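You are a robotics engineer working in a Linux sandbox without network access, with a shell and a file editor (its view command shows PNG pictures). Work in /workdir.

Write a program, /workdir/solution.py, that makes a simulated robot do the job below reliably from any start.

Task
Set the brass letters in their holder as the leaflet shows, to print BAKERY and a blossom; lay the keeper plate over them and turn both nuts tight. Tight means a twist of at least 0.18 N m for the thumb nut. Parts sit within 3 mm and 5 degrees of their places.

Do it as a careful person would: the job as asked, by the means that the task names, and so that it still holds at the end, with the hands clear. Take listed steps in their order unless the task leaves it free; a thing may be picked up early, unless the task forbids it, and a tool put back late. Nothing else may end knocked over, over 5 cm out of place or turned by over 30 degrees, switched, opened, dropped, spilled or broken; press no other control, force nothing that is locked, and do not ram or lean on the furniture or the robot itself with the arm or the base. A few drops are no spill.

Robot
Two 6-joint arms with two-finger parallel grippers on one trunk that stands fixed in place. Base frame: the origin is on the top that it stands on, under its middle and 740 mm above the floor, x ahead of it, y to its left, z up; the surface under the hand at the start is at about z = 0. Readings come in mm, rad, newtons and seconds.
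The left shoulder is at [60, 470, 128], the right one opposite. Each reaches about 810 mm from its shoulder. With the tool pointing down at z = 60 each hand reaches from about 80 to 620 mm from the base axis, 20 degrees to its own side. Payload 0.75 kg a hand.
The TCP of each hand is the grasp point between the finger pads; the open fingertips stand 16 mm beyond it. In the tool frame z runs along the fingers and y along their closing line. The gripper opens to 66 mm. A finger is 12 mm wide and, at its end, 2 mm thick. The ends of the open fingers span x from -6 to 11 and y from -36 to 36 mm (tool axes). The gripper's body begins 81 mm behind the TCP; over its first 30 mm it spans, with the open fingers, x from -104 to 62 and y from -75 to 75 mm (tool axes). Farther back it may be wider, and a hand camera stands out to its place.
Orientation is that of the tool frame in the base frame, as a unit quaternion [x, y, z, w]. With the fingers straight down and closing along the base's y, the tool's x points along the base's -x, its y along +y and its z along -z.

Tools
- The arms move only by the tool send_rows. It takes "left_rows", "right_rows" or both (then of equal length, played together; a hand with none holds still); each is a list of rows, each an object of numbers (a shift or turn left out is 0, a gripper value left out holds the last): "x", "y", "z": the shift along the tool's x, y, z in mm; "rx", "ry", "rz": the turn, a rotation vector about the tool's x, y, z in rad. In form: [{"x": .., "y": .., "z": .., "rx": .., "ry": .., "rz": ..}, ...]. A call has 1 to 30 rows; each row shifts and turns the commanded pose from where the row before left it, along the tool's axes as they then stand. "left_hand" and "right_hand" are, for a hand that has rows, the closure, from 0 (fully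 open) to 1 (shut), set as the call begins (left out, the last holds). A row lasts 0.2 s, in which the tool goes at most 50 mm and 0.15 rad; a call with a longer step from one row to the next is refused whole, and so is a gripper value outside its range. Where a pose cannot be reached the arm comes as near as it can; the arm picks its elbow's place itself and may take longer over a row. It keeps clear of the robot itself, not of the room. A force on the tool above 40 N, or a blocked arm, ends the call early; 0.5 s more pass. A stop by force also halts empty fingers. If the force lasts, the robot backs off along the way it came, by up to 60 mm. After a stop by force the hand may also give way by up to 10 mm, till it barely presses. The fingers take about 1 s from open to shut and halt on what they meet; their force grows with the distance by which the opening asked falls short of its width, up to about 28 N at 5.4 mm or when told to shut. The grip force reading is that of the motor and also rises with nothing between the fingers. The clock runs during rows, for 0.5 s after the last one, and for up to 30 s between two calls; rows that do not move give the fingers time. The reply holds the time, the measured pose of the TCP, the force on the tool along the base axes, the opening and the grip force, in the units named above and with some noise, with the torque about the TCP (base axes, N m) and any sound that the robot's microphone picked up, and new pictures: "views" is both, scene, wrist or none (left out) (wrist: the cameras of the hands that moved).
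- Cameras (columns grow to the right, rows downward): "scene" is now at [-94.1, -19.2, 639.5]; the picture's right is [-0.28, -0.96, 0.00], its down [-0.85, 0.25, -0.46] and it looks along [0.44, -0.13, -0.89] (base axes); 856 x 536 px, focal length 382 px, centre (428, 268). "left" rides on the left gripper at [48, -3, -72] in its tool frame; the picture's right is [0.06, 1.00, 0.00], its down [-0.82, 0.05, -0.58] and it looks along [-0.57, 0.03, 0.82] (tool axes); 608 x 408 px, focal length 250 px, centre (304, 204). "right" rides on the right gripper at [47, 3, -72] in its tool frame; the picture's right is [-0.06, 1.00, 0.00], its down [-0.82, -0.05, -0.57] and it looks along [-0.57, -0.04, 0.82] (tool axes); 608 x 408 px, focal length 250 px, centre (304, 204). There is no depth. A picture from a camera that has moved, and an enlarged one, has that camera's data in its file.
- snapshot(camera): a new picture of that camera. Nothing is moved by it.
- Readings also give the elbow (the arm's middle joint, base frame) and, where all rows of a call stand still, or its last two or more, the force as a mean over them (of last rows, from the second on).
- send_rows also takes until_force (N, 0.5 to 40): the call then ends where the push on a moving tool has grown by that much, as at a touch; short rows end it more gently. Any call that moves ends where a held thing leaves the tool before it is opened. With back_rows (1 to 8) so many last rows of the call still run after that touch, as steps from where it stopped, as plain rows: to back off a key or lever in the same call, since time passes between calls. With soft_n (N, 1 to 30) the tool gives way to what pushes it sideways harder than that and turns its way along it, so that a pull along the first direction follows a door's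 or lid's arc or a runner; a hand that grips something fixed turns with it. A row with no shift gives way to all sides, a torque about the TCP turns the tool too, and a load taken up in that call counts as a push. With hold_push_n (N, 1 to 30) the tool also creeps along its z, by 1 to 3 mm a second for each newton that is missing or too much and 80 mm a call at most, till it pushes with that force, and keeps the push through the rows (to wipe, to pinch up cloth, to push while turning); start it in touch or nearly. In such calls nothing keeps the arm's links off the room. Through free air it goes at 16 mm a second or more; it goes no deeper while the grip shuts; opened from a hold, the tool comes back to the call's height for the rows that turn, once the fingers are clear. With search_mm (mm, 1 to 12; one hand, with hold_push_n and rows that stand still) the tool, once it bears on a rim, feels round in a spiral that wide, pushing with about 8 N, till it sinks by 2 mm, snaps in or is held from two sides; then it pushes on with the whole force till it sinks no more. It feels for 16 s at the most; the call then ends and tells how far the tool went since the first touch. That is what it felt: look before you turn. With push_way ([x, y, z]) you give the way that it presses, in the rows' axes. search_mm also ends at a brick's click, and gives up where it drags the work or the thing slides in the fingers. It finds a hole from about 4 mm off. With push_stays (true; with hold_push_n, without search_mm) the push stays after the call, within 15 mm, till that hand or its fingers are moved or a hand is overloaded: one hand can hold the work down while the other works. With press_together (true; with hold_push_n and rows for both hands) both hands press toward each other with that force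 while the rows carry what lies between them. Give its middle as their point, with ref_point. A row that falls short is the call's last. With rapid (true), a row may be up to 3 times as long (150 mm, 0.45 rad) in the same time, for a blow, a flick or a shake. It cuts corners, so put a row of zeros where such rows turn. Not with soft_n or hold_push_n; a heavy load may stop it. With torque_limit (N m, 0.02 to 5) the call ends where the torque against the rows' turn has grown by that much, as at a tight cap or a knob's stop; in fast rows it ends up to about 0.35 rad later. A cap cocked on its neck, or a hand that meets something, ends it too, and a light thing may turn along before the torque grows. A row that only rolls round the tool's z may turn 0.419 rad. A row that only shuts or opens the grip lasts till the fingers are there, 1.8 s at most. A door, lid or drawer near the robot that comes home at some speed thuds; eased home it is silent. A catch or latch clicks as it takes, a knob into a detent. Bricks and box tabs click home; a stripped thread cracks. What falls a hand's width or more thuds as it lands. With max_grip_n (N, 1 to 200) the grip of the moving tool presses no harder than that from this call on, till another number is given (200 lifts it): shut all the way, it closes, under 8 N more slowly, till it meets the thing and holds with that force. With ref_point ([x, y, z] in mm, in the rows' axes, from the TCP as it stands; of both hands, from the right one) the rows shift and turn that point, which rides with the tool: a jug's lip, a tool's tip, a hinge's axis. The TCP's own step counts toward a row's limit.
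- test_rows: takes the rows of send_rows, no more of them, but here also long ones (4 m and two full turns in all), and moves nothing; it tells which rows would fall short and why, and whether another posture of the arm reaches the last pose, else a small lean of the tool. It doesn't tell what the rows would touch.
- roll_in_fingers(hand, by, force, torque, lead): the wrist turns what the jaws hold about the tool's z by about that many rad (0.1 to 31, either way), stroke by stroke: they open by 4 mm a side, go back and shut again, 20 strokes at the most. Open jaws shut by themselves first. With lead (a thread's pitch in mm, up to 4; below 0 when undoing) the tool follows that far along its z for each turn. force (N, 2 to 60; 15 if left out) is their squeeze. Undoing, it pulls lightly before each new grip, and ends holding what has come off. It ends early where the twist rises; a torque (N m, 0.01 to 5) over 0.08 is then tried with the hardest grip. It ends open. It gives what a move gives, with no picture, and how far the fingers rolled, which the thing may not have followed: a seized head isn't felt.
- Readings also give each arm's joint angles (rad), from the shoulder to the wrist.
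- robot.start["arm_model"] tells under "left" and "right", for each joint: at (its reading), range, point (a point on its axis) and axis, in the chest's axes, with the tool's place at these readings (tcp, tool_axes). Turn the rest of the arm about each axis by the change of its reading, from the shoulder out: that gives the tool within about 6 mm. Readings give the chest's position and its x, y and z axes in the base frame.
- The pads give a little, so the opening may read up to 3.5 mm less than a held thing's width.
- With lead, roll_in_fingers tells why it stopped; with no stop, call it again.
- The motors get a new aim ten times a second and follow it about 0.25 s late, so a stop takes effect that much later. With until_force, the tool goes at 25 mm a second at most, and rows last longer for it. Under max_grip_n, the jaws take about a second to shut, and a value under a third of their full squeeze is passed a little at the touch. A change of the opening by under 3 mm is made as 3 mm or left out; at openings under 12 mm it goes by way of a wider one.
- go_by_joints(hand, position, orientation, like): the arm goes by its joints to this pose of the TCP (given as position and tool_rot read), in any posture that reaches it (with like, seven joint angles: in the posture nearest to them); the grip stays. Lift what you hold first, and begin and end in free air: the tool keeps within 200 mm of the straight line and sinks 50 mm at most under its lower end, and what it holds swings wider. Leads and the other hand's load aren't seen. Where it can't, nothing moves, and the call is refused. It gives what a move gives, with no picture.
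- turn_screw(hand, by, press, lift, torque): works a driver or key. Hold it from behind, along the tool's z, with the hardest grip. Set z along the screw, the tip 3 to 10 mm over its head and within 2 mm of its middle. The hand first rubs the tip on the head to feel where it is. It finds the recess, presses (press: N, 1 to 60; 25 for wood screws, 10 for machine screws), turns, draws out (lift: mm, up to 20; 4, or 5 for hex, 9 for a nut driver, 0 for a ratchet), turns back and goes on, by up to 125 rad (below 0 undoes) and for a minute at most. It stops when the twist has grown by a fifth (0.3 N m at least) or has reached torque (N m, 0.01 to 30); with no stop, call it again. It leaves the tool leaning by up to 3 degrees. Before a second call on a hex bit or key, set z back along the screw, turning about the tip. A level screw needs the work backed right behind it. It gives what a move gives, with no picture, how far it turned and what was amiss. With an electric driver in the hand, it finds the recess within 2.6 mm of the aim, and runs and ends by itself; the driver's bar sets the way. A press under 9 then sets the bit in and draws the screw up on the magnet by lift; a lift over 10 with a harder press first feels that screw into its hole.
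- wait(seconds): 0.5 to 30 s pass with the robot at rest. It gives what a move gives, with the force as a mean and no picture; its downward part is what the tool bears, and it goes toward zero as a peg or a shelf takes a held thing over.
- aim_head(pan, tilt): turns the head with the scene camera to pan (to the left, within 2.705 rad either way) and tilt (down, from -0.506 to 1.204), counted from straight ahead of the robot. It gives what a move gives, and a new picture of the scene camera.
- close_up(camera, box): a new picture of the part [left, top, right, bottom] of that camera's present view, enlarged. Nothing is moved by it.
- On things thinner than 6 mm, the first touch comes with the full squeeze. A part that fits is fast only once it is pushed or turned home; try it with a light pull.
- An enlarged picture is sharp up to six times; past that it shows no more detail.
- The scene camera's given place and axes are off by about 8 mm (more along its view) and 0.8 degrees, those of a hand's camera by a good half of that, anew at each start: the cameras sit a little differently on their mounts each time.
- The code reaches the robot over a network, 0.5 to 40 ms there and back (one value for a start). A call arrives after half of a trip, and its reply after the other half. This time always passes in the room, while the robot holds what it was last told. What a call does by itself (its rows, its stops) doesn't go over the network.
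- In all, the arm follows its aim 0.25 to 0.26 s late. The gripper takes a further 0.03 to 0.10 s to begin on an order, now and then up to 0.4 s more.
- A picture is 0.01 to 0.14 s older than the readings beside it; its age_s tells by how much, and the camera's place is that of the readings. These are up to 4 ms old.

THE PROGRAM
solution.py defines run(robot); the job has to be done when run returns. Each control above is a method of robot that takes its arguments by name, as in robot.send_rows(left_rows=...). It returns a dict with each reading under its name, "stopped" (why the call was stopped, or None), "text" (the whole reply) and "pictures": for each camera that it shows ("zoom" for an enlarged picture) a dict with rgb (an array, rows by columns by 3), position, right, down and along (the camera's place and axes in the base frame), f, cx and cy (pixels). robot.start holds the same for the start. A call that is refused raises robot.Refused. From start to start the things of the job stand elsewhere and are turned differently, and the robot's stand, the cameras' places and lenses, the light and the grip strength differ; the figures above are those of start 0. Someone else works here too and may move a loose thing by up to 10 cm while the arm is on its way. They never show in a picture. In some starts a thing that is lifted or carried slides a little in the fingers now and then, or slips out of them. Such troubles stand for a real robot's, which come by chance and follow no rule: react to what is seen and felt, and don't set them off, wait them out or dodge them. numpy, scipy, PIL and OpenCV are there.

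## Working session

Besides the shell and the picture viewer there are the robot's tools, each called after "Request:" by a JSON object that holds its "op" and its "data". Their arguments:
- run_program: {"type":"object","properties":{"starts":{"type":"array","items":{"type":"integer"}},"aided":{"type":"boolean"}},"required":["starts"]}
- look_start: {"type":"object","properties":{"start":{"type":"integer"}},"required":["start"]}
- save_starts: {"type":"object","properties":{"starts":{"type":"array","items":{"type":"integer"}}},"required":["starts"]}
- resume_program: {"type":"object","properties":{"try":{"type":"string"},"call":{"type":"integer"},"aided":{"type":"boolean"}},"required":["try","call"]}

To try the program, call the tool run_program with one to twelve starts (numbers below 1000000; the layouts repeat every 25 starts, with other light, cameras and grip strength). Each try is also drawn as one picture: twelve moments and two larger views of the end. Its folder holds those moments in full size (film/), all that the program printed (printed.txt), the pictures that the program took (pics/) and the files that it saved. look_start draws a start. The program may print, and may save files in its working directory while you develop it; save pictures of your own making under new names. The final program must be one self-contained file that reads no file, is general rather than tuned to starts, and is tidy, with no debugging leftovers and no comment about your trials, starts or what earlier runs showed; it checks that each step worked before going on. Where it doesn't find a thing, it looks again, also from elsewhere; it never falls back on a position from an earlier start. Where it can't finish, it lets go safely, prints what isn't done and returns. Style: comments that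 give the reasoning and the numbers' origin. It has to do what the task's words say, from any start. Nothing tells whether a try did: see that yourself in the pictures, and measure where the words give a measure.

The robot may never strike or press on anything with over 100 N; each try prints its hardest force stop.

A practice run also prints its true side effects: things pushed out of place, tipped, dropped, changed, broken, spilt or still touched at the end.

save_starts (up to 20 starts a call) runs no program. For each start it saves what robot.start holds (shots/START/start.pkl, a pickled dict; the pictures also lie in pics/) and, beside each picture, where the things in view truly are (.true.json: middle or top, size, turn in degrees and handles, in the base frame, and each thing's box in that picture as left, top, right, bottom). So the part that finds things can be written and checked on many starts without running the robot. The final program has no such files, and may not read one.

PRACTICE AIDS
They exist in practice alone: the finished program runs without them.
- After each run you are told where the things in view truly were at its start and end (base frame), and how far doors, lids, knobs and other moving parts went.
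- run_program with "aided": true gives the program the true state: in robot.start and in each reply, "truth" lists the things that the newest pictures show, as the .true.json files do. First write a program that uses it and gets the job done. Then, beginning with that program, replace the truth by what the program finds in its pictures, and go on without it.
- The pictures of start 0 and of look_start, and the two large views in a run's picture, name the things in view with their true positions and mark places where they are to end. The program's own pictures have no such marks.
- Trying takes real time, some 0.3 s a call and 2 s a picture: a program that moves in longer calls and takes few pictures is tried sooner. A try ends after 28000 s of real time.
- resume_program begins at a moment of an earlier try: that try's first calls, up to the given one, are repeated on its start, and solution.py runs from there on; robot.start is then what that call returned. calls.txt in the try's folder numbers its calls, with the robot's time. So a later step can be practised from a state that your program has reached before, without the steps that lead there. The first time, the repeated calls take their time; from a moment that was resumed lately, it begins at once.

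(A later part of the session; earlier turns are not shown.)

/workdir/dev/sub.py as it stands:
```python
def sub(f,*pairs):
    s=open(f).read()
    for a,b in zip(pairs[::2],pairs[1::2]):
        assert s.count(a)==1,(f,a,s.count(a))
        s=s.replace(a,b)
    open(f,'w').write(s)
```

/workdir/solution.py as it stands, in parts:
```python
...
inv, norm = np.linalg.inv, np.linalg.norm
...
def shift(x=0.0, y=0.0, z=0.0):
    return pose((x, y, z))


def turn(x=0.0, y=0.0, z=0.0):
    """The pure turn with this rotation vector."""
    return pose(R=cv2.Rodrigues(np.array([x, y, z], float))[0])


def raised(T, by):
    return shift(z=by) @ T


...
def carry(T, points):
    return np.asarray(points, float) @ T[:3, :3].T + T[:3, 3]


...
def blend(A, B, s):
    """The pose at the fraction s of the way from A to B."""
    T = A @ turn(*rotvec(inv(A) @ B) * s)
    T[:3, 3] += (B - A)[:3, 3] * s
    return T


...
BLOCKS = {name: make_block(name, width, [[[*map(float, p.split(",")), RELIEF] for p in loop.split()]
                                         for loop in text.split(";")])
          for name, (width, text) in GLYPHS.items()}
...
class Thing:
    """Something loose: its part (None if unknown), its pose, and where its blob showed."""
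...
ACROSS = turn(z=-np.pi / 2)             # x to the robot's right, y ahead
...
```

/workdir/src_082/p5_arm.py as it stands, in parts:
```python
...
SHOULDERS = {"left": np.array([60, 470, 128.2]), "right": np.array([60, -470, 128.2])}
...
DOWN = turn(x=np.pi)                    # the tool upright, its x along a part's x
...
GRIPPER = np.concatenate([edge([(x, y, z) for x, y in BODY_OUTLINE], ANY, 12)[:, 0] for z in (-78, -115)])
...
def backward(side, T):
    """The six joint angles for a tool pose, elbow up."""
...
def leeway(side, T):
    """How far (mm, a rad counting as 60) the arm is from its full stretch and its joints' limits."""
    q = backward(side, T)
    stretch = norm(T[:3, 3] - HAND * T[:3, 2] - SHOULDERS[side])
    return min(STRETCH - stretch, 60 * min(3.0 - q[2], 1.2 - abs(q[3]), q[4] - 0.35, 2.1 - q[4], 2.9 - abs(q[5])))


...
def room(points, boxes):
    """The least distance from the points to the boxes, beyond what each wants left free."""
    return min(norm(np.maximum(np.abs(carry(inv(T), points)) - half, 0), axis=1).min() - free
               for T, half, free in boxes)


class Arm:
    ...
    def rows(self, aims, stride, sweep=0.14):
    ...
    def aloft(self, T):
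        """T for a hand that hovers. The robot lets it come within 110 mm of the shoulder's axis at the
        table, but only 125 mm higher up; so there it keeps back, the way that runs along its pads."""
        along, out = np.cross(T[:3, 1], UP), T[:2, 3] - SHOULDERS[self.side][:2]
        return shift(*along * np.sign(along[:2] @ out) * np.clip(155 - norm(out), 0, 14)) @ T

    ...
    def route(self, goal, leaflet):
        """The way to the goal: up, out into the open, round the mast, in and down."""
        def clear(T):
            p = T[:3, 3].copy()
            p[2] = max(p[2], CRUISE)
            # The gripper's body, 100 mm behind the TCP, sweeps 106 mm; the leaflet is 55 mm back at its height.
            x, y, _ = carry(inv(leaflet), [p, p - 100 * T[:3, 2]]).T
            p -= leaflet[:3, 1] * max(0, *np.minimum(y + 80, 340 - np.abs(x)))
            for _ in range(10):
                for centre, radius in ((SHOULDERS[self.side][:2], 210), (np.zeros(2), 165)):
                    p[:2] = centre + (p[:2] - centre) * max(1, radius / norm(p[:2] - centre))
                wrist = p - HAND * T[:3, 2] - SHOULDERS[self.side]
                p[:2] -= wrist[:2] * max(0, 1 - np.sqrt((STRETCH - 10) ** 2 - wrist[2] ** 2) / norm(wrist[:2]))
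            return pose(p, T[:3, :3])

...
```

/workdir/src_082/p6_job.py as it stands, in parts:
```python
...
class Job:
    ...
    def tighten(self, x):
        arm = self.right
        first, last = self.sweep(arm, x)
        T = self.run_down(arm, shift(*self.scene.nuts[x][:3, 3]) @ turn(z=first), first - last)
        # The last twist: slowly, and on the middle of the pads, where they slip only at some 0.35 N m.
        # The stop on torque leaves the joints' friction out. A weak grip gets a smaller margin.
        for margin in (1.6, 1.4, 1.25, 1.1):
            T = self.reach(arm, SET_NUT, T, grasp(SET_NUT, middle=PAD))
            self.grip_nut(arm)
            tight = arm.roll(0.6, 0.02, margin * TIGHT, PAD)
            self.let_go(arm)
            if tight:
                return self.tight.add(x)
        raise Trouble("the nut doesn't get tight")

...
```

```bash
cd /workdir && python - <<'E'
exec(open('dev/sub.py').read())
sub('src/p5_arm.py',
"""            for _ in range(10):
                for centre, radius in ((SHOULDERS[self.side][:2], 210), (np.zeros(2), 165)):
                    p[:2] = centre + (p[:2] - centre) * max(1, radius / norm(p[:2] - centre))
""",
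"""            # The table ends some 75 mm behind the mast: a load is not carried along that edge, but away from it.
            ahead = np.clip(1 - p[0] / 100, 0, 0.7), 0
            for _ in range(10):
                for centre, radius in ((SHOULDERS[self.side][:2], 210), (np.zeros(2), 165)):
                    out = p[:2] - centre
                    p[:2] += (out / norm(out) + ahead) * max(0, radius - norm(out))
""")
E
./build.sh && cat > dev/rear.py <<'E'
import runpy, types, numpy as np, collections, sys
np.set_printoptions(precision=0, suppress=True, linewidth=200)
mods = [runpy.run_path(f) for f in ('/tmp/clean_082.py', 'solution.py')]
def mk(m):
    def arm(side):
        a = m['Arm'].__new__(m['Arm']); a.side = side; a.bias = np.eye(3)
        a.link = types.SimpleNamespace(readings={}); return a
    j = m['Job'].__new__(m['Job']); j.left, j.right = arm('left'), arm('right'); j.misses = collections.Counter()
    return j
js = [mk(m) for m in mods]; m = mods[1]; globals().update({k: v for k, v in m.items() if not k.startswith('__')})
leaflet = shift(400, -100) @ ACROSS
boxes = [(shift(z=350), (0, 0, 350), 39), (shift(), (0, 0, 0), 66)] + [(shift(*s[:2], 60), (0, 0, 60), 85) for s in SHOULDERS.values()]
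rng = np.random.default_rng(0); rows = []
while len(rows) < 150:
    x, y = rng.uniform(-70, 100), rng.uniform(-400, 400)
    if np.hypot(x, y) < 78 or np.hypot(x - 60, abs(y) - 470) < 112: continue
    if np.hypot(x, y) > 165 and np.hypot(x - 60, abs(y) - 470) > 210: continue
    part = BLOCKS['E']; T = shift(x, y) @ turn(z=rng.uniform(-3.14, 3.14))
    ways = js[1].ways(Thing(part, T, T), boxes)
    if not ways: continue
    key, arm, T, hold, direct = ways[0]; out = []
    for j in js:
        a = getattr(j, arm.side); S = arm.aloft(raised(T @ hold, 50)); q = backward(arm.side, S)
        a.link.readings = {arm.side + '_position': S[:3, 3], arm.side + '_tool_rot': Rotation.from_matrix(S[:3, :3]).as_quat(), arm.side + '_joint angles': [0, 0, 0, 0, 0, 0, q[5] * (1 if arm.side == 'right' else -1)]}
        goal = shift(*((160, -110) if arm.side == 'right' else (240, 40)), 70) @ turn(z=-np.pi / 2) @ DOWN
        path = [S] + a.route(goal, leaflet)
        P = [blend(A, B, s) for A, B in zip(path, path[1:]) for s in np.linspace(0, 1, 8)]
        out.append((min(room(carry(Q, GRIPPER), boxes) for Q in P), min(leeway(arm.side, Q) for Q in P), min(Q[0, 3] for Q in P) - S[0, 3], *path[2][:2, 3]))
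    rows.append((x, y, room(carry(S, GRIPPER), boxes), *out[0], *out[1]))
R = np.array(rows)
print('x y room0 | old room, leeway, backward, a | new ...')
print(R[np.argsort(R[:, 8] - R[:, 3])[:12]])
print(R[np.argsort(R[:, 9] - R[:, 4])[:6]])
print('backward old/new', np.percentile(R[:, 5], [0, 10, 25]), np.percentile(R[:, 10], [0, 10, 25]), 'mean a_x', R[:, 6].mean(), R[:, 11].mean())
E
time python dev/rear.py
```

```text
1624 lines
x y room0 | old room, leeway, backward, a | new ...
[[ -63. -387.   16.   16.   23.  -45. -111. -348.   16.   23.   -6.  -72. -307.]
 [  85.   85.   17.   17.    6.    0.  147.   75.   17.    6.    0.  147.   75.]
 [  22.  348.   27.   27.    9.  -13.   18.  264.   27.    9.    0.   66.  260.]
 [ -40.  291.   47.   47.    9.   -4.  -45.  288.   47.    9.    0.  -39.  285.]
 [  44.  118.   15.   15.    9.    0.   53.  156.   15.    9.    0.   75.  156.]
 [  41.  151.   62.   62.    9.    0.   45.  159.   62.    9.    0.   47.  159.]
 [  81.  347.   28.   28.    9.    0.  111.  266.   28.    9.    0.  114.  266.]
 [ -29.  301.   34.   34.    9.  -11.  -41.  286.   34.    9.    0.  -23.  277.]
 [  90. -108.   27.   27.   43.    0.  110. -123.   27.   43.    0.  111. -123.]
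 [ -31.   99.   10.   10.    9.  -18.  -51.  157.   10.    9.    0.   -6.  165.]
 [ -61.  -76.    4.    4.   23.  -39. -101. -130.    4.   23.    0.  -47. -158.]
 [  51.  346.   45.   45.    9.  -13.   19.  264.   45.    9.   -8.   67.  260.]]
[[ -45. -330.   16.   16.   26.  -24.  -69. -304.   16.   19.    0.  -37. -284.]
 [  20. -116.   16.   16.   35.    0.   23. -163.   16.   29.    0.   55. -163.]
 [ -20.  -79.   15.   15.   18.  -18.  -40. -160.   15.   14.    0.   16. -164.]
 [ -32. -110.   21.   21.   32.  -13.  -47. -158.   21.   30.    0.  -11. -165.]
 [   3.  270.   29.   29.    8.   -2.    1.  268.   29.    7.    0.    5.  267.]
 [ -13.  -87.   15.   13.   35.  -13.  -31. -162.   15.   34.    0.   20. -164.]]
backward old/new [-51. -28. -13.] [-8. -0.  0.] mean a_x 27.063239406129725 49.213031602065236
real	0m21.318s
user	0m21.215s
sys	0m0.081s
```

```bash
cd /workdir && python - <<'E'
exec(open('dev/sub.py').read())
sub('src/p6_job.py',
"""        # The last twist: slowly, and on the middle of the pads, where they slip only at some 0.35 N m.
        # The stop on torque leaves the joints' friction out. A weak grip gets a smaller margin.
        for margin in (1.6, 1.4, 1.25, 1.1):
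""",
"""        # The last twist: slowly, and on the middle of the pads, where they slip at 0.012 N m per newton of
        # grip. The stop on torque leaves the joints' friction out. A weak grip gets a smaller margin.
        for margin in (1.6, 1.4, 1.2, 1.1, 1.0):
""")
E
./build.sh && awk 'length>120' solution.py | wc -l && cp solution.py /tmp/clean_088.py && rm -rf src_088 && cp -r src src_088
```

```text
1624 lines
0
```

Request:
{"op": "run_program", "data": {"starts": [173,174,175,176,177,178,179,180,181,182,183,184]}}

```text
start 173: the program ran to its end; ended at 1563 s after 926 calls; force stops 0; side effects: none; picture: runs/088_start173/film.png
truly, at the start (base frame, mm): letter b block middle [135.0, 202.0, 12.0], turned -130.0 degrees; letter a block middle [215.0, -425.0, 12.0], turned 4.0 degrees; letter k block middle [20.0, 272.0, 12.0], turned -117.0 degrees; letter e block middle [211.0, 304.0, 12.0], turned 141.0 degrees; letter r block middle [3.0, -109.0, 12.0], turned 171.0 degrees; letter y block middle [46.0, 180.0, 12.0], turned -167.0 degrees; blossom block middle [206.0, -280.0, 12.0], turned 131.0 degrees; keeper plate middle [225.0, 32.0, 17.0], turned -101.0 degrees; thumb nut middle [128.0, 140.0, 5.0], turned -20.0 degrees; thumb nut middle [257.0, -187.0, 5.0], turned 94.0 degrees; leaflet middle [439.0, -118.0, 133.0], turned -80.0 degrees; keeper rest middle [225.0, 32.0, 7.0], turned -101.0 degrees; type holder middle [110.0, -60.0, 20.0], turned -90.0 degrees; letter p block middle [20.0, 130.0, 12.0], turned -86.0 degrees; gold foil reel middle [510.0, -390.0, 50.0], turned 90.0 degrees
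truly, at the end (base frame, mm): letter b block middle [110.0, -120.0, 26.0], turned -90.0 degrees; letter a block middle [109.0, -102.0, 26.0], turned -90.0 degrees; letter k block middle [109.0, -81.0, 26.0], turned -90.0 degrees; letter e block middle [109.0, -62.0, 26.0], turned -90.0 degrees; letter r block middle [109.0, -43.0, 26.0], turned -90.0 degrees; letter y block middle [109.0, -23.0, 26.0], turned -90.0 degrees; blossom block middle [109.0, -3.0, 26.0], turned 90.0 degrees; keeper plate middle [109.0, -60.0, 24.0], turned -90.0 degrees; thumb nut middle [109.0, 42.0, 32.0], turned -6.0 degrees; thumb nut middle [109.0, -163.0, 32.0], turned 78.0 degrees; silver foil reel middle [490.0, -470.0, 30.0], turned 90.0 degrees; gold foil reel middle [510.0, -390.0, 50.0], turned 90.0 degrees; cake slice blank right side middle [168.0, 692.0, 1.0], turned to -0.0 degrees (shut 90.0, open 0.0); letter f block middle [30.0, -330.0, 12.0], turned -85.0 degrees; cake slice blank right ear middle [59.0, 660.0, 1.0], turned to -0.0 degrees (shut 107.0, open 0.0); brown slice lid middle [257.0, -759.0, 16.0], turned -170.0 degrees
truly, parts that move: cake slice blank right side turns from 90 (shut) to 0 (open) degrees: -0 at the start, -0 to -0 on the way, -0 at the end; cake slice blank right ear turns from 107 (shut) to 0 (open) degrees: -0 at the start, -0 to -0 on the way, -0 at the end
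Done.

start 174: the program ran to its end; ended at 1462 s after 844 calls; force stops 0; side effects: none; picture: runs/088_start174/film.png
truly, at the start (base frame, mm): letter b block middle [318.0, 43.0, 12.0], turned 79.0 degrees; letter a block middle [184.0, -332.0, 12.0], turned 35.0 degrees; letter k block middle [36.0, 259.0, 12.0], turned -133.0 degrees; letter e block middle [187.0, 96.0, 12.0], turned -23.0 degrees; letter r block middle [112.0, -339.0, 12.0], turned 38.0 degrees; letter y block middle [302.0, -91.0, 12.0], turned -35.0 degrees; blossom block middle [200.0, -402.0, 12.0], turned 37.0 degrees; keeper plate middle [203.0, -162.0, 17.0], turned -85.0 degrees; thumb nut middle [201.0, 281.0, 5.0], turned -24.0 degrees; thumb nut middle [-41.0, -163.0, 5.0], turned -3.0 degrees; gold foil reel middle [510.0, -390.0, 50.0], turned 90.0 degrees; leaflet middle [477.0, -51.0, 133.0], turned -90.0 degrees; keeper rest middle [203.0, -162.0, 7.0], turned -85.0 degrees; silver foil reel middle [490.0, -470.0, 30.0], turned 90.0 degrees; type holder middle [110.0, -60.0, 20.0], turned -90.0 degrees; letter p block middle [20.0, 130.0, 12.0], turned -86.0 degrees
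truly, at the end (base frame, mm): letter b block middle [109.0, -121.0, 26.0], turned -90.0 degrees; letter a block middle [109.0, -102.0, 26.0], turned -90.0 degrees; letter k block middle [109.0, -81.0, 26.0], turned -90.0 degrees; letter e block middle [109.0, -62.0, 26.0], turned -90.0 degrees; letter r block middle [109.0, -43.0, 26.0], turned -90.0 degrees; letter y block middle [109.0, -24.0, 26.0], turned -90.0 degrees; blossom block middle [109.0, -4.0, 26.0], turned 90.0 degrees; keeper plate middle [109.0, -61.0, 24.0], turned -90.0 degrees; thumb nut middle [109.0, 42.0, 32.0], turned 48.0 degrees; thumb nut middle [109.0, -163.0, 32.0], turned -26.0 degrees; silver foil reel middle [490.0, -470.0, 30.0], turned 90.0 degrees; gold foil reel middle [510.0, -390.0, 50.0], turned 90.0 degrees; cake slice blank right side middle [168.0, 692.0, 1.0], turned to -0.0 degrees (shut 90.0, open 0.0); letter f block middle [30.0, -330.0, 12.0], turned -85.0 degrees; brown slice lid middle [257.0, -759.0, 16.0], turned -170.0 degrees; cake slice blank right ear middle [59.0, 660.0, 1.0], turned to -0.0 degrees (shut 107.0, open 0.0)
truly, parts that move: cake slice blank right side turns from 90 (shut) to 0 (open) degrees: -0 at the start, -0 to -0 on the way, -0 at the end; cake slice blank right ear turns from 107 (shut) to 0 (open) degrees: -0 at the start, -0 to -0 on the way, -0 at the end
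Trying again: the right arm stopped in row 5 (right hand): the held thing left the tool.
Done.

start 175: the program ran to its end; ended at 1141 s after 651 calls; force stops 0; side effects: none; picture: runs/088_start175/film.png
truly, at the start (base frame, mm): letter b block middle [324.0, 171.0, 12.0], turned 20.0 degrees; letter a block middle [-9.0, -131.0, 12.0], turned 118.0 degrees; letter k block middle [179.0, 214.0, 12.0], turned -90.0 degrees; letter e block middle [277.0, 20.0, 12.0], turned -103.0 degrees; letter r block middle [223.0, -477.0, 12.0], turned 126.0 degrees; letter y block middle [154.0, 119.0, 12.0], turned -98.0 degrees; blossom block middle [201.0, -341.0, 12.0], turned -2.0 degrees; keeper plate middle [255.0, -193.0, 17.0], turned -91.0 degrees; thumb nut middle [101.0, 333.0, 5.0], turned 2.0 degrees; thumb nut middle [288.0, -357.0, 5.0], turned 45.0 degrees; leaflet middle [478.0, -164.0, 133.0], turned -102.0 degrees; keeper rest middle [255.0, -193.0, 7.0], turned -91.0 degrees; type holder middle [160.0, -110.0, 20.0], turned -90.0 degrees; letter p block middle [70.0, 80.0, 12.0], turned -86.0 degrees; letter f block middle [80.0, -380.0, 12.0], turned -85.0 degrees; gold foil reel middle [560.0, -440.0, 50.0], turned 90.0 degrees
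truly, at the end (base frame, mm): letter b block middle [159.0, -171.0, 26.0], turned -90.0 degrees; letter a block middle [159.0, -152.0, 26.0], turned -90.0 degrees; letter k block middle [159.0, -131.0, 26.0], turned -90.0 degrees; letter e block middle [159.0, -112.0, 26.0], turned -90.0 degrees; letter r block middle [159.0, -93.0, 26.0], turned -90.0 degrees; letter y block middle [159.0, -73.0, 26.0], turned -90.0 degrees; blossom block middle [159.0, -54.0, 26.0], turned -90.0 degrees; keeper plate middle [159.0, -111.0, 24.0], turned -90.0 degrees; thumb nut middle [159.0, -8.0, 32.0], turned -151.0 degrees; thumb nut middle [159.0, -213.0, 32.0], turned -16.0 degrees; cake slice blank right side middle [217.0, 643.0, 1.0], turned to -0.0 degrees (shut 90.0, open 0.0); letter f block middle [80.0, -380.0, 12.0], turned -85.0 degrees; cake slice blank right ear middle [109.0, 610.0, 1.0], turned to -0.0 degrees (shut 107.0, open 0.0); cake slice blank middle [207.0, 700.0, 1.0], turned -90.0 degrees; silver foil reel middle [540.0, -520.0, 30.0], turned 90.0 degrees; gold foil reel middle [560.0, -440.0, 50.0], turned 90.0 degrees
truly, parts that move: cake slice blank right side turns from 90 (shut) to 0 (open) degrees: -0 at the start, -0 to -0 on the way, -0 at the end; cake slice blank right ear turns from 107 (shut) to 0 (open) degrees: -0 at the start, -0 to -0 on the way, -0 at the end
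Trying again: the R is not where it was.
Done.

start 176: the program ran to its end; ended at 1358 s after 781 calls; force stops 0; side effects: none; picture: runs/088_start176/film.png
truly, at the start (base frame, mm): letter b block middle [1.0, 225.0, 12.0], turned 58.0 degrees; letter a block middle [2.0, -267.0, 12.0], turned -73.0 degrees; letter k block middle [346.0, -64.0, 12.0], turned 157.0 degrees; letter e block middle [350.0, 97.0, 12.0], turned 94.0 degrees; letter r block middle [164.0, -327.0, 12.0], turned -45.0 degrees; letter y block middle [123.0, 190.0, 12.0], turned 86.0 degrees; blossom block middle [275.0, -308.0, 12.0], turned 35.0 degrees; keeper plate middle [274.0, -88.0, 17.0], turned -81.0 degrees; thumb nut middle [151.0, 353.0, 5.0], turned -163.0 degrees; thumb nut middle [71.0, -137.0, 5.0], turned -128.0 degrees; leaflet middle [508.0, -93.0, 133.0], turned -93.0 degrees; keeper rest middle [274.0, -88.0, 7.0], turned -81.0 degrees; letter p block middle [70.0, 80.0, 12.0], turned -86.0 degrees; type holder middle [160.0, -110.0, 20.0], turned -90.0 degrees; gold foil reel middle [560.0, -440.0, 50.0], turned 90.0 degrees; letter f block middle [80.0, -380.0, 12.0], turned -85.0 degrees
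truly, at the end (base frame, mm): letter b block middle [159.0, -171.0, 26.0], turned -90.0 degrees; letter a block middle [159.0, -152.0, 26.0], turned -90.0 degrees; letter k block middle [159.0, -131.0, 26.0], turned -90.0 degrees; letter e block middle [159.0, -112.0, 26.0], turned -90.0 degrees; letter r block middle [159.0, -93.0, 26.0], turned -90.0 degrees; letter y block middle [159.0, -74.0, 26.0], turned -90.0 degrees; blossom block middle [159.0, -54.0, 26.0], turned 90.0 degrees; keeper plate middle [160.0, -111.0, 24.0], turned -90.0 degrees; thumb nut middle [159.0, -8.0, 32.0], turned -102.0 degrees; thumb nut middle [159.0, -213.0, 32.0], turned -154.0 degrees; cake slice blank right side middle [217.0, 643.0, 1.0], turned to -0.0 degrees (shut 90.0, open 0.0); letter f block middle [80.0, -380.0, 12.0], turned -85.0 degrees; cake slice blank right ear middle [109.0, 610.0, 1.0], turned to -0.0 degrees (shut 107.0, open 0.0); cake slice blank middle [207.0, 700.0, 1.0], turned -90.0 degrees; silver foil reel middle [540.0, -520.0, 30.0], turned 90.0 degrees; gold foil reel middle [560.0, -440.0, 50.0], turned 90.0 degrees
truly, parts that move: cake slice blank right side turns from 90 (shut) to 0 (open) degrees: -0 at the start, -0 to -0 on the way, -0 at the end; cake slice blank right ear turns from 107 (shut) to 0 (open) degrees: -0 at the start, -0 to -0 on the way, -0 at the end
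Trying again: the right arm stopped in row 4 (right hand): the held thing left the tool.
Trying again: the left arm stopped in row 4 (left hand): the held thing left the tool.
Trying again: the left arm stopped in row 12 (left hand): the held thing left the tool.
Done.

start 177: the program ran to its end; ended at 1300 s after 715 calls; force stops 0; side effects: none; picture: runs/088_start177/film.png
truly, at the start (base frame, mm): letter b block middle [241.0, 126.0, 12.0], turned -2.0 degrees; letter a block middle [179.0, -396.0, 12.0], turned -142.0 degrees; letter k block middle [120.0, 334.0, 12.0], turned 33.0 degrees; letter e block middle [249.0, 241.0, 12.0], turned -108.0 degrees; letter r block middle [66.0, -225.0, 12.0], turned 12.0 degrees; letter y block middle [214.0, -103.0, 12.0], turned 172.0 degrees; blossom block middle [3.0, -160.0, 12.0], turned -106.0 degrees; keeper plate middle [274.0, -112.0, 17.0], turned -92.0 degrees; thumb nut middle [22.0, 83.0, 5.0], turned -46.0 degrees; thumb nut middle [111.0, -299.0, 5.0], turned -143.0 degrees; leaflet middle [441.0, -177.0, 133.0], turned -83.0 degrees; keeper rest middle [274.0, -112.0, 7.0], turned -92.0 degrees; type holder middle [160.0, -110.0, 20.0], turned -90.0 degrees; letter p block middle [70.0, 80.0, 12.0], turned -86.0 degrees; letter f block middle [80.0, -380.0, 12.0], turned -85.0 degrees; gold foil reel middle [560.0, -440.0, 50.0], turned 90.0 degrees
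truly, at the end (base frame, mm): letter b block middle [159.0, -171.0, 26.0], turned -90.0 degrees; letter a block middle [159.0, -152.0, 26.0], turned -90.0 degrees; letter k block middle [159.0, -131.0, 26.0], turned -90.0 degrees; letter e block middle [159.0, -112.0, 26.0], turned -90.0 degrees; letter r block middle [159.0, -93.0, 26.0], turned -90.0 degrees; letter y block middle [159.0, -73.0, 26.0], turned -90.0 degrees; blossom block middle [159.0, -54.0, 26.0], turned -90.0 degrees; keeper plate middle [158.0, -111.0, 24.0], turned -90.0 degrees; thumb nut middle [159.0, -8.0, 32.0], turned 87.0 degrees; thumb nut middle [159.0, -213.0, 32.0], turned -166.0 degrees; cake slice blank right side middle [218.0, 642.0, 1.0], turned to -0.0 degrees (shut 90.0, open 0.0); letter f block middle [80.0, -380.0, 12.0], turned -85.0 degrees; cake slice blank right ear middle [109.0, 610.0, 1.0], turned to -0.0 degrees (shut 107.0, open 0.0); cake slice blank middle [208.0, 700.0, 1.0], turned -90.0 degrees; silver foil reel middle [540.0, -520.0, 30.0], turned 90.0 degrees; gold foil reel middle [560.0, -440.0, 50.0], turned 90.0 degrees
truly, parts that move: cake slice blank right side turns from 90 (shut) to 0 (open) degrees: -0 at the start, -0 to -0 on the way, -0 at the end; cake slice blank right ear turns from 107 (shut) to 0 (open) degrees: -0 at the start, -0 to -0 on the way, -0 at the end
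Trying again: the right arm stopped in row 4 (right hand): the held thing left the tool.
Done.

start 178: the program ran to its end; ended at 1530 s after 838 calls; force stops 0; side effects: none; picture: runs/088_start178/film.png
truly, at the start (base frame, mm): letter b block middle [119.0, 116.0, 12.0], turned 108.0 degrees; letter a block middle [3.0, -226.0, 12.0], turned 71.0 degrees; letter k block middle [22.0, 157.0, 12.0], turned 43.0 degrees; letter e block middle [-11.0, 82.0, 12.0], turned -155.0 degrees; letter r block middle [327.0, -312.0, 12.0], turned -68.0 degrees; letter y block middle [172.0, 279.0, 12.0], turned -60.0 degrees; blossom block middle [29.0, -117.0, 12.0], turned -109.0 degrees; keeper plate middle [278.0, -21.0, 17.0], turned -74.0 degrees; thumb nut middle [241.0, 178.0, 5.0], turned -80.0 degrees; thumb nut middle [245.0, -207.0, 5.0], turned -68.0 degrees; leaflet middle [490.0, -179.0, 133.0], turned -84.0 degrees; type holder middle [160.0, -110.0, 20.0], turned -90.0 degrees; keeper rest middle [278.0, -21.0, 7.0], turned -74.0 degrees; letter p block middle [70.0, 80.0, 12.0], turned -86.0 degrees; letter f block middle [80.0, -380.0, 12.0], turned -85.0 degrees; gold foil reel middle [560.0, -440.0, 50.0], turned 90.0 degrees
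truly, at the end (base frame, mm): letter b block middle [159.0, -171.0, 26.0], turned -90.0 degrees; letter a block middle [159.0, -152.0, 26.0], turned -90.0 degrees; letter k block middle [159.0, -131.0, 26.0], turned -90.0 degrees; letter e block middle [159.0, -112.0, 26.0], turned -90.0 degrees; letter r block middle [159.0, -93.0, 26.0], turned -90.0 degrees; letter y block middle [159.0, -73.0, 26.0], turned -90.0 degrees; blossom block middle [159.0, -54.0, 26.0], turned 90.0 degrees; keeper plate middle [159.0, -110.0, 24.0], turned -90.0 degrees; thumb nut middle [160.0, -8.0, 32.0], turned 29.0 degrees; thumb nut middle [159.0, -213.0, 32.0], turned -91.0 degrees; cake slice blank right side middle [217.0, 643.0, 1.0], turned to -0.0 degrees (shut 90.0, open 0.0); letter f block middle [80.0, -380.0, 12.0], turned -85.0 degrees; cake slice blank right ear middle [109.0, 610.0, 1.0], turned to -0.0 degrees (shut 107.0, open 0.0); cake slice blank middle [207.0, 700.0, 1.0], turned -90.0 degrees; silver foil reel middle [540.0, -520.0, 30.0], turned 90.0 degrees; gold foil reel middle [560.0, -440.0, 50.0], turned 90.0 degrees
truly, parts that move: cake slice blank right side turns from 90 (shut) to 0 (open) degrees: -0 at the start, -0 to -0 on the way, -0 at the end; cake slice blank right ear turns from 107 (shut) to 0 (open) degrees: -0 at the start, -0 to -0 on the way, -0 at the end
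Trying again: the B is not where it was.
Done.

start 179: the program ran to its end; ended at 1547 s after 864 calls; force stops 0; side effects: none; picture: runs/088_start179/film.png
truly, at the start (base frame, mm): letter b block middle [64.0, 183.0, 12.0], turned 141.0 degrees; letter a block middle [285.0, -376.0, 12.0], turned -165.0 degrees; letter k block middle [6.0, 84.0, 12.0], turned 52.0 degrees; letter e block middle [-66.0, 266.0, 12.0], turned 14.0 degrees; letter r block middle [208.0, -307.0, 12.0], turned 176.0 degrees; letter y block middle [232.0, 182.0, 12.0], turned 156.0 degrees; blossom block middle [46.0, -255.0, 12.0], turned -167.0 degrees; keeper plate middle [225.0, -60.0, 17.0], turned -90.0 degrees; thumb nut middle [187.0, 93.0, 5.0], turned -57.0 degrees; thumb nut middle [285.0, -47.0, 5.0], turned -77.0 degrees; gold foil reel middle [510.0, -390.0, 50.0], turned 90.0 degrees; silver foil reel middle [490.0, -470.0, 30.0], turned 90.0 degrees; leaflet middle [440.0, -62.0, 133.0], turned -96.0 degrees; leaflet middle [459.0, 750.0, 133.0], turned -90.0 degrees; keeper rest middle [225.0, -60.0, 7.0], turned -90.0 degrees; cake slice blank right side middle [168.0, 692.0, 1.0], turned to -0.0 degrees (shut 90.0, open 0.0)
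truly, at the end (base frame, mm): letter b block middle [109.0, -121.0, 26.0], turned -90.0 degrees; letter a block middle [109.0, -102.0, 26.0], turned -90.0 degrees; letter k block middle [109.0, -81.0, 26.0], turned -90.0 degrees; letter e block middle [109.0, -62.0, 26.0], turned -90.0 degrees; letter r block middle [109.0, -43.0, 26.0], turned -90.0 degrees; letter y block middle [109.0, -23.0, 26.0], turned -90.0 degrees; blossom block middle [109.0, -3.0, 26.0], turned -90.0 degrees; keeper plate middle [110.0, -62.0, 24.0], turned -90.0 degrees; thumb nut middle [109.0, 42.0, 32.0], turned 74.0 degrees; thumb nut middle [109.0, -163.0, 32.0], turned -94.0 degrees; silver foil reel middle [490.0, -470.0, 30.0], turned 90.0 degrees; gold foil reel middle [510.0, -390.0, 50.0], turned 90.0 degrees; letter f block middle [30.0, -330.0, 12.0], turned -85.0 degrees; brown slice lid middle [257.0, -759.0, 16.0], turned -170.0 degrees; leaflet middle [459.0, 750.0, 133.0], turned -90.0 degrees; green ribbon reel middle [510.0, -745.0, 14.0], turned 90.0 degrees
truly, parts that move: cake slice blank right side turns from 90 (shut) to 0 (open) degrees: -0 at the start, -0 to -0 on the way, -0 at the end; cake slice blank right ear turns from 107 (shut) to 0 (open) degrees: -0 at the start, -0 to -0 on the way, -0 at the end
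Trying again: the hand's camera doesn't make out the holder.
Trying again: the right arm stopped in row 4 (right hand): the held thing left the tool.
Done.

start 180: the program ran to its end; ended at 1446 s after 879 calls; force stops 0; side effects: none; picture: runs/088_start180/film.png
truly, at the start (base frame, mm): letter b block middle [75.0, 175.0, 12.0], turned -163.0 degrees; letter a block middle [0.0, -235.0, 12.0], turned 19.0 degrees; letter k block middle [107.0, 62.0, 12.0], turned 84.0 degrees; letter e block middle [-27.0, 105.0, 12.0], turned -88.0 degrees; letter r block middle [193.0, -278.0, 12.0], turned 33.0 degrees; letter y block middle [172.0, 98.0, 12.0], turned 98.0 degrees; blossom block middle [188.0, -493.0, 12.0], turned -161.0 degrees; keeper plate middle [214.0, -118.0, 17.0], turned -86.0 degrees; thumb nut middle [96.0, 124.0, 5.0], turned 81.0 degrees; thumb nut middle [147.0, -338.0, 5.0], turned -3.0 degrees; leaflet middle [458.0, 700.0, 133.0], turned -90.0 degrees; gold foil reel middle [510.0, -440.0, 50.0], turned 90.0 degrees; silver foil reel middle [490.0, -520.0, 30.0], turned 90.0 degrees; letter f block middle [30.0, -380.0, 12.0], turned -85.0 degrees; cake slice blank right side middle [167.0, 643.0, 1.0], turned to -0.0 degrees (shut 90.0, open 0.0); keeper rest middle [214.0, -118.0, 7.0], turned -86.0 degrees
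truly, at the end (base frame, mm): letter b block middle [109.0, -170.0, 26.0], turned -90.0 degrees; letter a block middle [109.0, -151.0, 26.0], turned -90.0 degrees; letter k block middle [109.0, -131.0, 26.0], turned -90.0 degrees; letter e block middle [109.0, -112.0, 26.0], turned -90.0 degrees; letter r block middle [109.0, -93.0, 26.0], turned -90.0 degrees; letter y block middle [109.0, -73.0, 26.0], turned -90.0 degrees; blossom block middle [109.0, -53.0, 26.0], turned 90.0 degrees; keeper plate middle [109.0, -111.0, 24.0], turned -90.0 degrees; thumb nut middle [109.0, -8.0, 32.0], turned 130.0 degrees; thumb nut middle [109.0, -213.0, 32.0], turned -24.0 degrees; silver foil reel middle [490.0, -520.0, 30.0], turned 90.0 degrees; gold foil reel middle [510.0, -440.0, 50.0], turned 90.0 degrees; cake slice blank right side middle [167.0, 643.0, 1.0], turned to -0.0 degrees (shut 90.0, open 0.0); letter f block middle [30.0, -380.0, 12.0], turned -85.0 degrees; leaflet middle [458.0, 700.0, 133.0], turned -90.0 degrees; cake slice blank right ear middle [59.0, 610.0, 1.0], turned to -0.0 degrees (shut 107.0, open 0.0)
truly, parts that move: cake slice blank right side turns from 90 (shut) to 0 (open) degrees: -0 at the start, -0 to -0 on the way, -0 at the end; cake slice blank right ear turns from 107 (shut) to 0 (open) degrees: -0 at the start, -0 to -0 on the way, -0 at the end
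Trying again: the R is not where it was.
Done.

start 181: the program ran to its end; ended at 1418 s after 817 calls; force stops 0; side effects: none; picture: runs/088_start181/film.png
truly, at the start (base frame, mm): letter b block middle [21.0, 147.0, 12.0], turned 145.0 degrees; letter a block middle [59.0, -72.0, 12.0], turned -52.0 degrees; letter k block middle [213.0, 218.0, 12.0], turned 68.0 degrees; letter e block middle [124.0, 173.0, 12.0], turned 76.0 degrees; letter r block middle [26.0, -319.0, 12.0], turned 119.0 degrees; letter y block middle [212.0, 141.0, 12.0], turned -152.0 degrees; blossom block middle [37.0, -198.0, 12.0], turned 68.0 degrees; keeper plate middle [312.0, -34.0, 17.0], turned -87.0 degrees; thumb nut middle [47.0, 247.0, 5.0], turned 72.0 degrees; thumb nut middle [275.0, -208.0, 5.0], turned -80.0 degrees; leaflet middle [500.0, -20.0, 133.0], turned -84.0 degrees; keeper rest middle [312.0, -34.0, 7.0], turned -87.0 degrees; type holder middle [160.0, -60.0, 20.0], turned -90.0 degrees; letter p block middle [70.0, 130.0, 12.0], turned -86.0 degrees; gold foil reel middle [560.0, -390.0, 50.0], turned 90.0 degrees; letter f block middle [80.0, -330.0, 12.0], turned -85.0 degrees
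truly, at the end (base frame, mm): letter b block middle [159.0, -121.0, 26.0], turned -90.0 degrees; letter a block middle [159.0, -102.0, 26.0], turned -90.0 degrees; letter k block middle [159.0, -81.0, 26.0], turned -90.0 degrees; letter e block middle [159.0, -62.0, 26.0], turned -90.0 degrees; letter r block middle [159.0, -43.0, 26.0], turned -90.0 degrees; letter y block middle [159.0, -23.0, 26.0], turned -90.0 degrees; blossom block middle [159.0, -3.0, 26.0], turned 90.0 degrees; keeper plate middle [160.0, -60.0, 24.0], turned -90.0 degrees; thumb nut middle [159.0, 42.0, 32.0], turned -179.0 degrees; thumb nut middle [159.0, -163.0, 32.0], turned -100.0 degrees; letter f block middle [80.0, -330.0, 12.0], turned -85.0 degrees; cake slice blank right side middle [217.0, 693.0, 1.0], turned to -0.0 degrees (shut 90.0, open 0.0); silver foil reel middle [540.0, -470.0, 30.0], turned 90.0 degrees; cake slice blank right ear middle [109.0, 660.0, 1.0], turned to -0.0 degrees (shut 107.0, open 0.0); gold foil reel middle [560.0, -390.0, 50.0], turned 90.0 degrees; brown slice lid middle [307.0, -759.0, 16.0], turned -170.0 degrees
truly, parts that move: cake slice blank right side turns from 90 (shut) to 0 (open) degrees: -0 at the start, -0 to -0 on the way, -0 at the end; cake slice blank right ear turns from 107 (shut) to 0 (open) degrees: -0 at the start, -0 to -0 on the way, -0 at the end
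Trying again: the right arm stopped in row 7 (right hand): the held thing left the tool.
Done.

start 182: the program ran to its end; ended at 1491 s after 865 calls; force stops 0; side effects: none; picture: runs/088_start182/film.png
truly, at the start (base frame, mm): letter b block middle [284.0, 133.0, 12.0], turned 86.0 degrees; letter a block middle [358.0, -19.0, 12.0], turned 96.0 degrees; letter k block middle [177.0, 197.0, 12.0], turned 127.0 degrees; letter e block middle [11.0, 351.0, 12.0], turned -39.0 degrees; letter r block middle [163.0, -370.0, 12.0], turned 108.0 degrees; letter y block middle [83.0, 275.0, 12.0], turned 125.0 degrees; blossom block middle [298.0, -262.0, 12.0], turned -82.0 degrees; keeper plate middle [275.0, -95.0, 17.0], turned -85.0 degrees; thumb nut middle [58.0, 202.0, 5.0], turned -28.0 degrees; thumb nut middle [73.0, -54.0, 5.0], turned 20.0 degrees; leaflet middle [497.0, -58.0, 133.0], turned -93.0 degrees; keeper rest middle [275.0, -95.0, 7.0], turned -85.0 degrees; gold foil reel middle [560.0, -390.0, 50.0], turned 90.0 degrees; type holder middle [160.0, -60.0, 20.0], turned -90.0 degrees; letter p block middle [70.0, 130.0, 12.0], turned -86.0 degrees; silver foil reel middle [540.0, -470.0, 30.0], turned 90.0 degrees
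truly, at the end (base frame, mm): letter b block middle [159.0, -121.0, 26.0], turned -90.0 degrees; letter a block middle [159.0, -102.0, 26.0], turned -90.0 degrees; letter k block middle [159.0, -81.0, 26.0], turned -90.0 degrees; letter e block middle [159.0, -62.0, 26.0], turned -90.0 degrees; letter r block middle [159.0, -43.0, 26.0], turned -90.0 degrees; letter y block middle [159.0, -24.0, 26.0], turned -90.0 degrees; blossom block middle [159.0, -4.0, 26.0], turned -90.0 degrees; keeper plate middle [159.0, -61.0, 24.0], turned -90.0 degrees; thumb nut middle [159.0, 42.0, 32.0], turned 30.0 degrees; thumb nut middle [159.0, -163.0, 32.0], turned 177.0 degrees; letter f block middle [80.0, -330.0, 12.0], turned -85.0 degrees; cake slice blank right side middle [218.0, 692.0, 1.0], turned to -0.0 degrees (shut 90.0, open 0.0); silver foil reel middle [540.0, -470.0, 30.0], turned 90.0 degrees; cake slice blank right ear middle [109.0, 660.0, 1.0], turned to -0.0 degrees (shut 107.0, open 0.0); gold foil reel middle [560.0, -390.0, 50.0], turned 90.0 degrees; brown slice lid middle [307.0, -759.0, 16.0], turned -170.0 degrees
truly, parts that move: cake slice blank right side turns from 90 (shut) to 0 (open) degrees: -0 at the start, -0 to -0 on the way, -0 at the end; cake slice blank right ear turns from 107 (shut) to 0 (open) degrees: -0 at the start, -0 to -0 on the way, -0 at the end
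Trying again: the B is not where it was.
Done.

start 183: the program ran to its end; ended at 1650 s after 923 calls; force stops 0; side effects: none; picture: runs/088_start183/film.png
truly, at the start (base frame, mm): letter b block middle [6.0, 199.0, 12.0], turned -26.0 degrees; letter a block middle [-27.0, -233.0, 12.0], turned 0.0 degrees; letter k block middle [251.0, 42.0, 12.0], turned 180.0 degrees; letter e block middle [227.0, 244.0, 12.0], turned -10.0 degrees; letter r block middle [170.0, -297.0, 12.0], turned 51.0 degrees; letter y block middle [242.0, 169.0, 12.0], turned 131.0 degrees; blossom block middle [78.0, -256.0, 12.0], turned 145.0 degrees; keeper plate middle [227.0, -110.0, 17.0], turned -75.0 degrees; thumb nut middle [136.0, 148.0, 5.0], turned 50.0 degrees; thumb nut middle [234.0, -320.0, 5.0], turned 157.0 degrees; leaflet middle [437.0, -57.0, 133.0], turned -83.0 degrees; keeper rest middle [227.0, -110.0, 7.0], turned -75.0 degrees; type holder middle [110.0, -60.0, 20.0], turned -90.0 degrees; gold foil reel middle [510.0, -390.0, 50.0], turned 90.0 degrees; silver foil reel middle [490.0, -470.0, 30.0], turned 90.0 degrees; letter p block middle [20.0, 130.0, 12.0], turned -86.0 degrees
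truly, at the end (base frame, mm): letter b block middle [109.0, -121.0, 26.0], turned -90.0 degrees; letter a block middle [109.0, -102.0, 26.0], turned -90.0 degrees; letter k block middle [109.0, -81.0, 26.0], turned -90.0 degrees; letter e block middle [109.0, -62.0, 26.0], turned -90.0 degrees; letter r block middle [109.0, -43.0, 26.0], turned -90.0 degrees; letter y block middle [109.0, -23.0, 26.0], turned -90.0 degrees; blossom block middle [109.0, -4.0, 26.0], turned 90.0 degrees; keeper plate middle [109.0, -61.0, 24.0], turned -90.0 degrees; thumb nut middle [109.0, 42.0, 32.0], turned 147.0 degrees; thumb nut middle [109.0, -163.0, 32.0], turned 137.0 degrees; silver foil reel middle [490.0, -470.0, 30.0], turned 90.0 degrees; gold foil reel middle [510.0, -390.0, 50.0], turned 90.0 degrees; cake slice blank right side middle [167.0, 693.0, 1.0], turned to -0.0 degrees (shut 90.0, open 0.0); letter f block middle [30.0, -330.0, 12.0], turned -85.0 degrees; brown slice lid middle [257.0, -759.0, 16.0], turned -170.0 degrees; cake slice blank right ear middle [59.0, 660.0, 1.0], turned to -0.0 degrees (shut 107.0, open 0.0)
truly, parts that move: cake slice blank right side turns from 90 (shut) to 0 (open) degrees: -0 at the start, -0 to -0 on the way, -0 at the end; cake slice blank right ear turns from 107 (shut) to 0 (open) degrees: -0 at the start, -0 to -0 on the way, -0 at the end
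Trying again: the right arm stopped in row 4 (right hand): the held thing left the tool.
Trying again: the K is not where it was.
Trying again: the right arm stopped in row 4 (right hand): the held thing left the tool.
Done.

start 184: the program ran to its end; ended at 1253 s after 704 calls; force stops 0; side effects: none; picture: runs/088_start184/film.png
truly, at the start (base frame, mm): letter b block middle [132.0, 169.0, 12.0], turned 21.0 degrees; letter a block middle [347.0, -191.0, 12.0], turned 24.0 degrees; letter k block middle [247.0, 198.0, 12.0], turned 121.0 degrees; letter e block middle [190.0, 120.0, 12.0], turned -167.0 degrees; letter r block middle [118.0, -284.0, 12.0], turned 173.0 degrees; letter y block middle [35.0, 222.0, 12.0], turned -95.0 degrees; blossom block middle [142.0, -241.0, 12.0], turned 80.0 degrees; keeper plate middle [264.0, -96.0, 17.0], turned -85.0 degrees; thumb nut middle [289.0, 97.0, 5.0], turned -29.0 degrees; thumb nut middle [302.0, -424.0, 5.0], turned -38.0 degrees; keeper rest middle [264.0, -96.0, 7.0], turned -85.0 degrees; leaflet middle [523.0, -24.0, 133.0], turned -91.0 degrees; gold foil reel middle [560.0, -390.0, 50.0], turned 90.0 degrees; type holder middle [160.0, -60.0, 20.0], turned -90.0 degrees; letter p block middle [70.0, 130.0, 12.0], turned -86.0 degrees; silver foil reel middle [540.0, -470.0, 30.0], turned 90.0 degrees
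truly, at the end (base frame, mm): letter b block middle [159.0, -121.0, 26.0], turned -90.0 degrees; letter a block middle [159.0, -102.0, 26.0], turned -90.0 degrees; letter k block middle [159.0, -81.0, 26.0], turned -90.0 degrees; letter e block middle [159.0, -62.0, 26.0], turned -90.0 degrees; letter r block middle [159.0, -43.0, 26.0], turned -90.0 degrees; letter y block middle [159.0, -23.0, 26.0], turned -90.0 degrees; blossom block middle [159.0, -4.0, 26.0], turned 90.0 degrees; keeper plate middle [158.0, -61.0, 24.0], turned -90.0 degrees; thumb nut middle [159.0, 42.0, 32.0], turned 44.0 degrees; thumb nut middle [159.0, -163.0, 32.0], turned -62.0 degrees; letter f block middle [80.0, -330.0, 12.0], turned -85.0 degrees; cake slice blank right side middle [218.0, 692.0, 1.0], turned to -0.0 degrees (shut 90.0, open 0.0); cake slice blank right ear middle [109.0, 660.0, 1.0], turned to -0.0 degrees (shut 107.0, open 0.0); silver foil reel middle [540.0, -470.0, 30.0], turned 90.0 degrees; gold foil reel middle [560.0, -390.0, 50.0], turned 90.0 degrees; brown slice lid middle [307.0, -759.0, 16.0], turned -170.0 degrees
truly, parts that move: cake slice blank right side turns from 90 (shut) to 0 (open) degrees: -0 at the start, -0 to -0 on the way, -0 at the end; cake slice blank right ear turns from 107 (shut) to 0 (open) degrees: -0 at the start, -0 to -0 on the way, -0 at the end
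Done.
```

```bash
cd /workdir && cmp solution.py /tmp/clean_088.py && echo same && wc -l solution.py && ls runs | tail -15 && ls runs/088_start184
```

```text
same
1623 solution.py
085_start168
086_start168
087_start168
088_start173
088_start174
088_start175
088_start176
088_start177
088_start178
088_start179
088_start180
088_start181
088_start182
088_start183
088_start184
calls.txt
film
film.png
pics
printed.txt
solution.py
```

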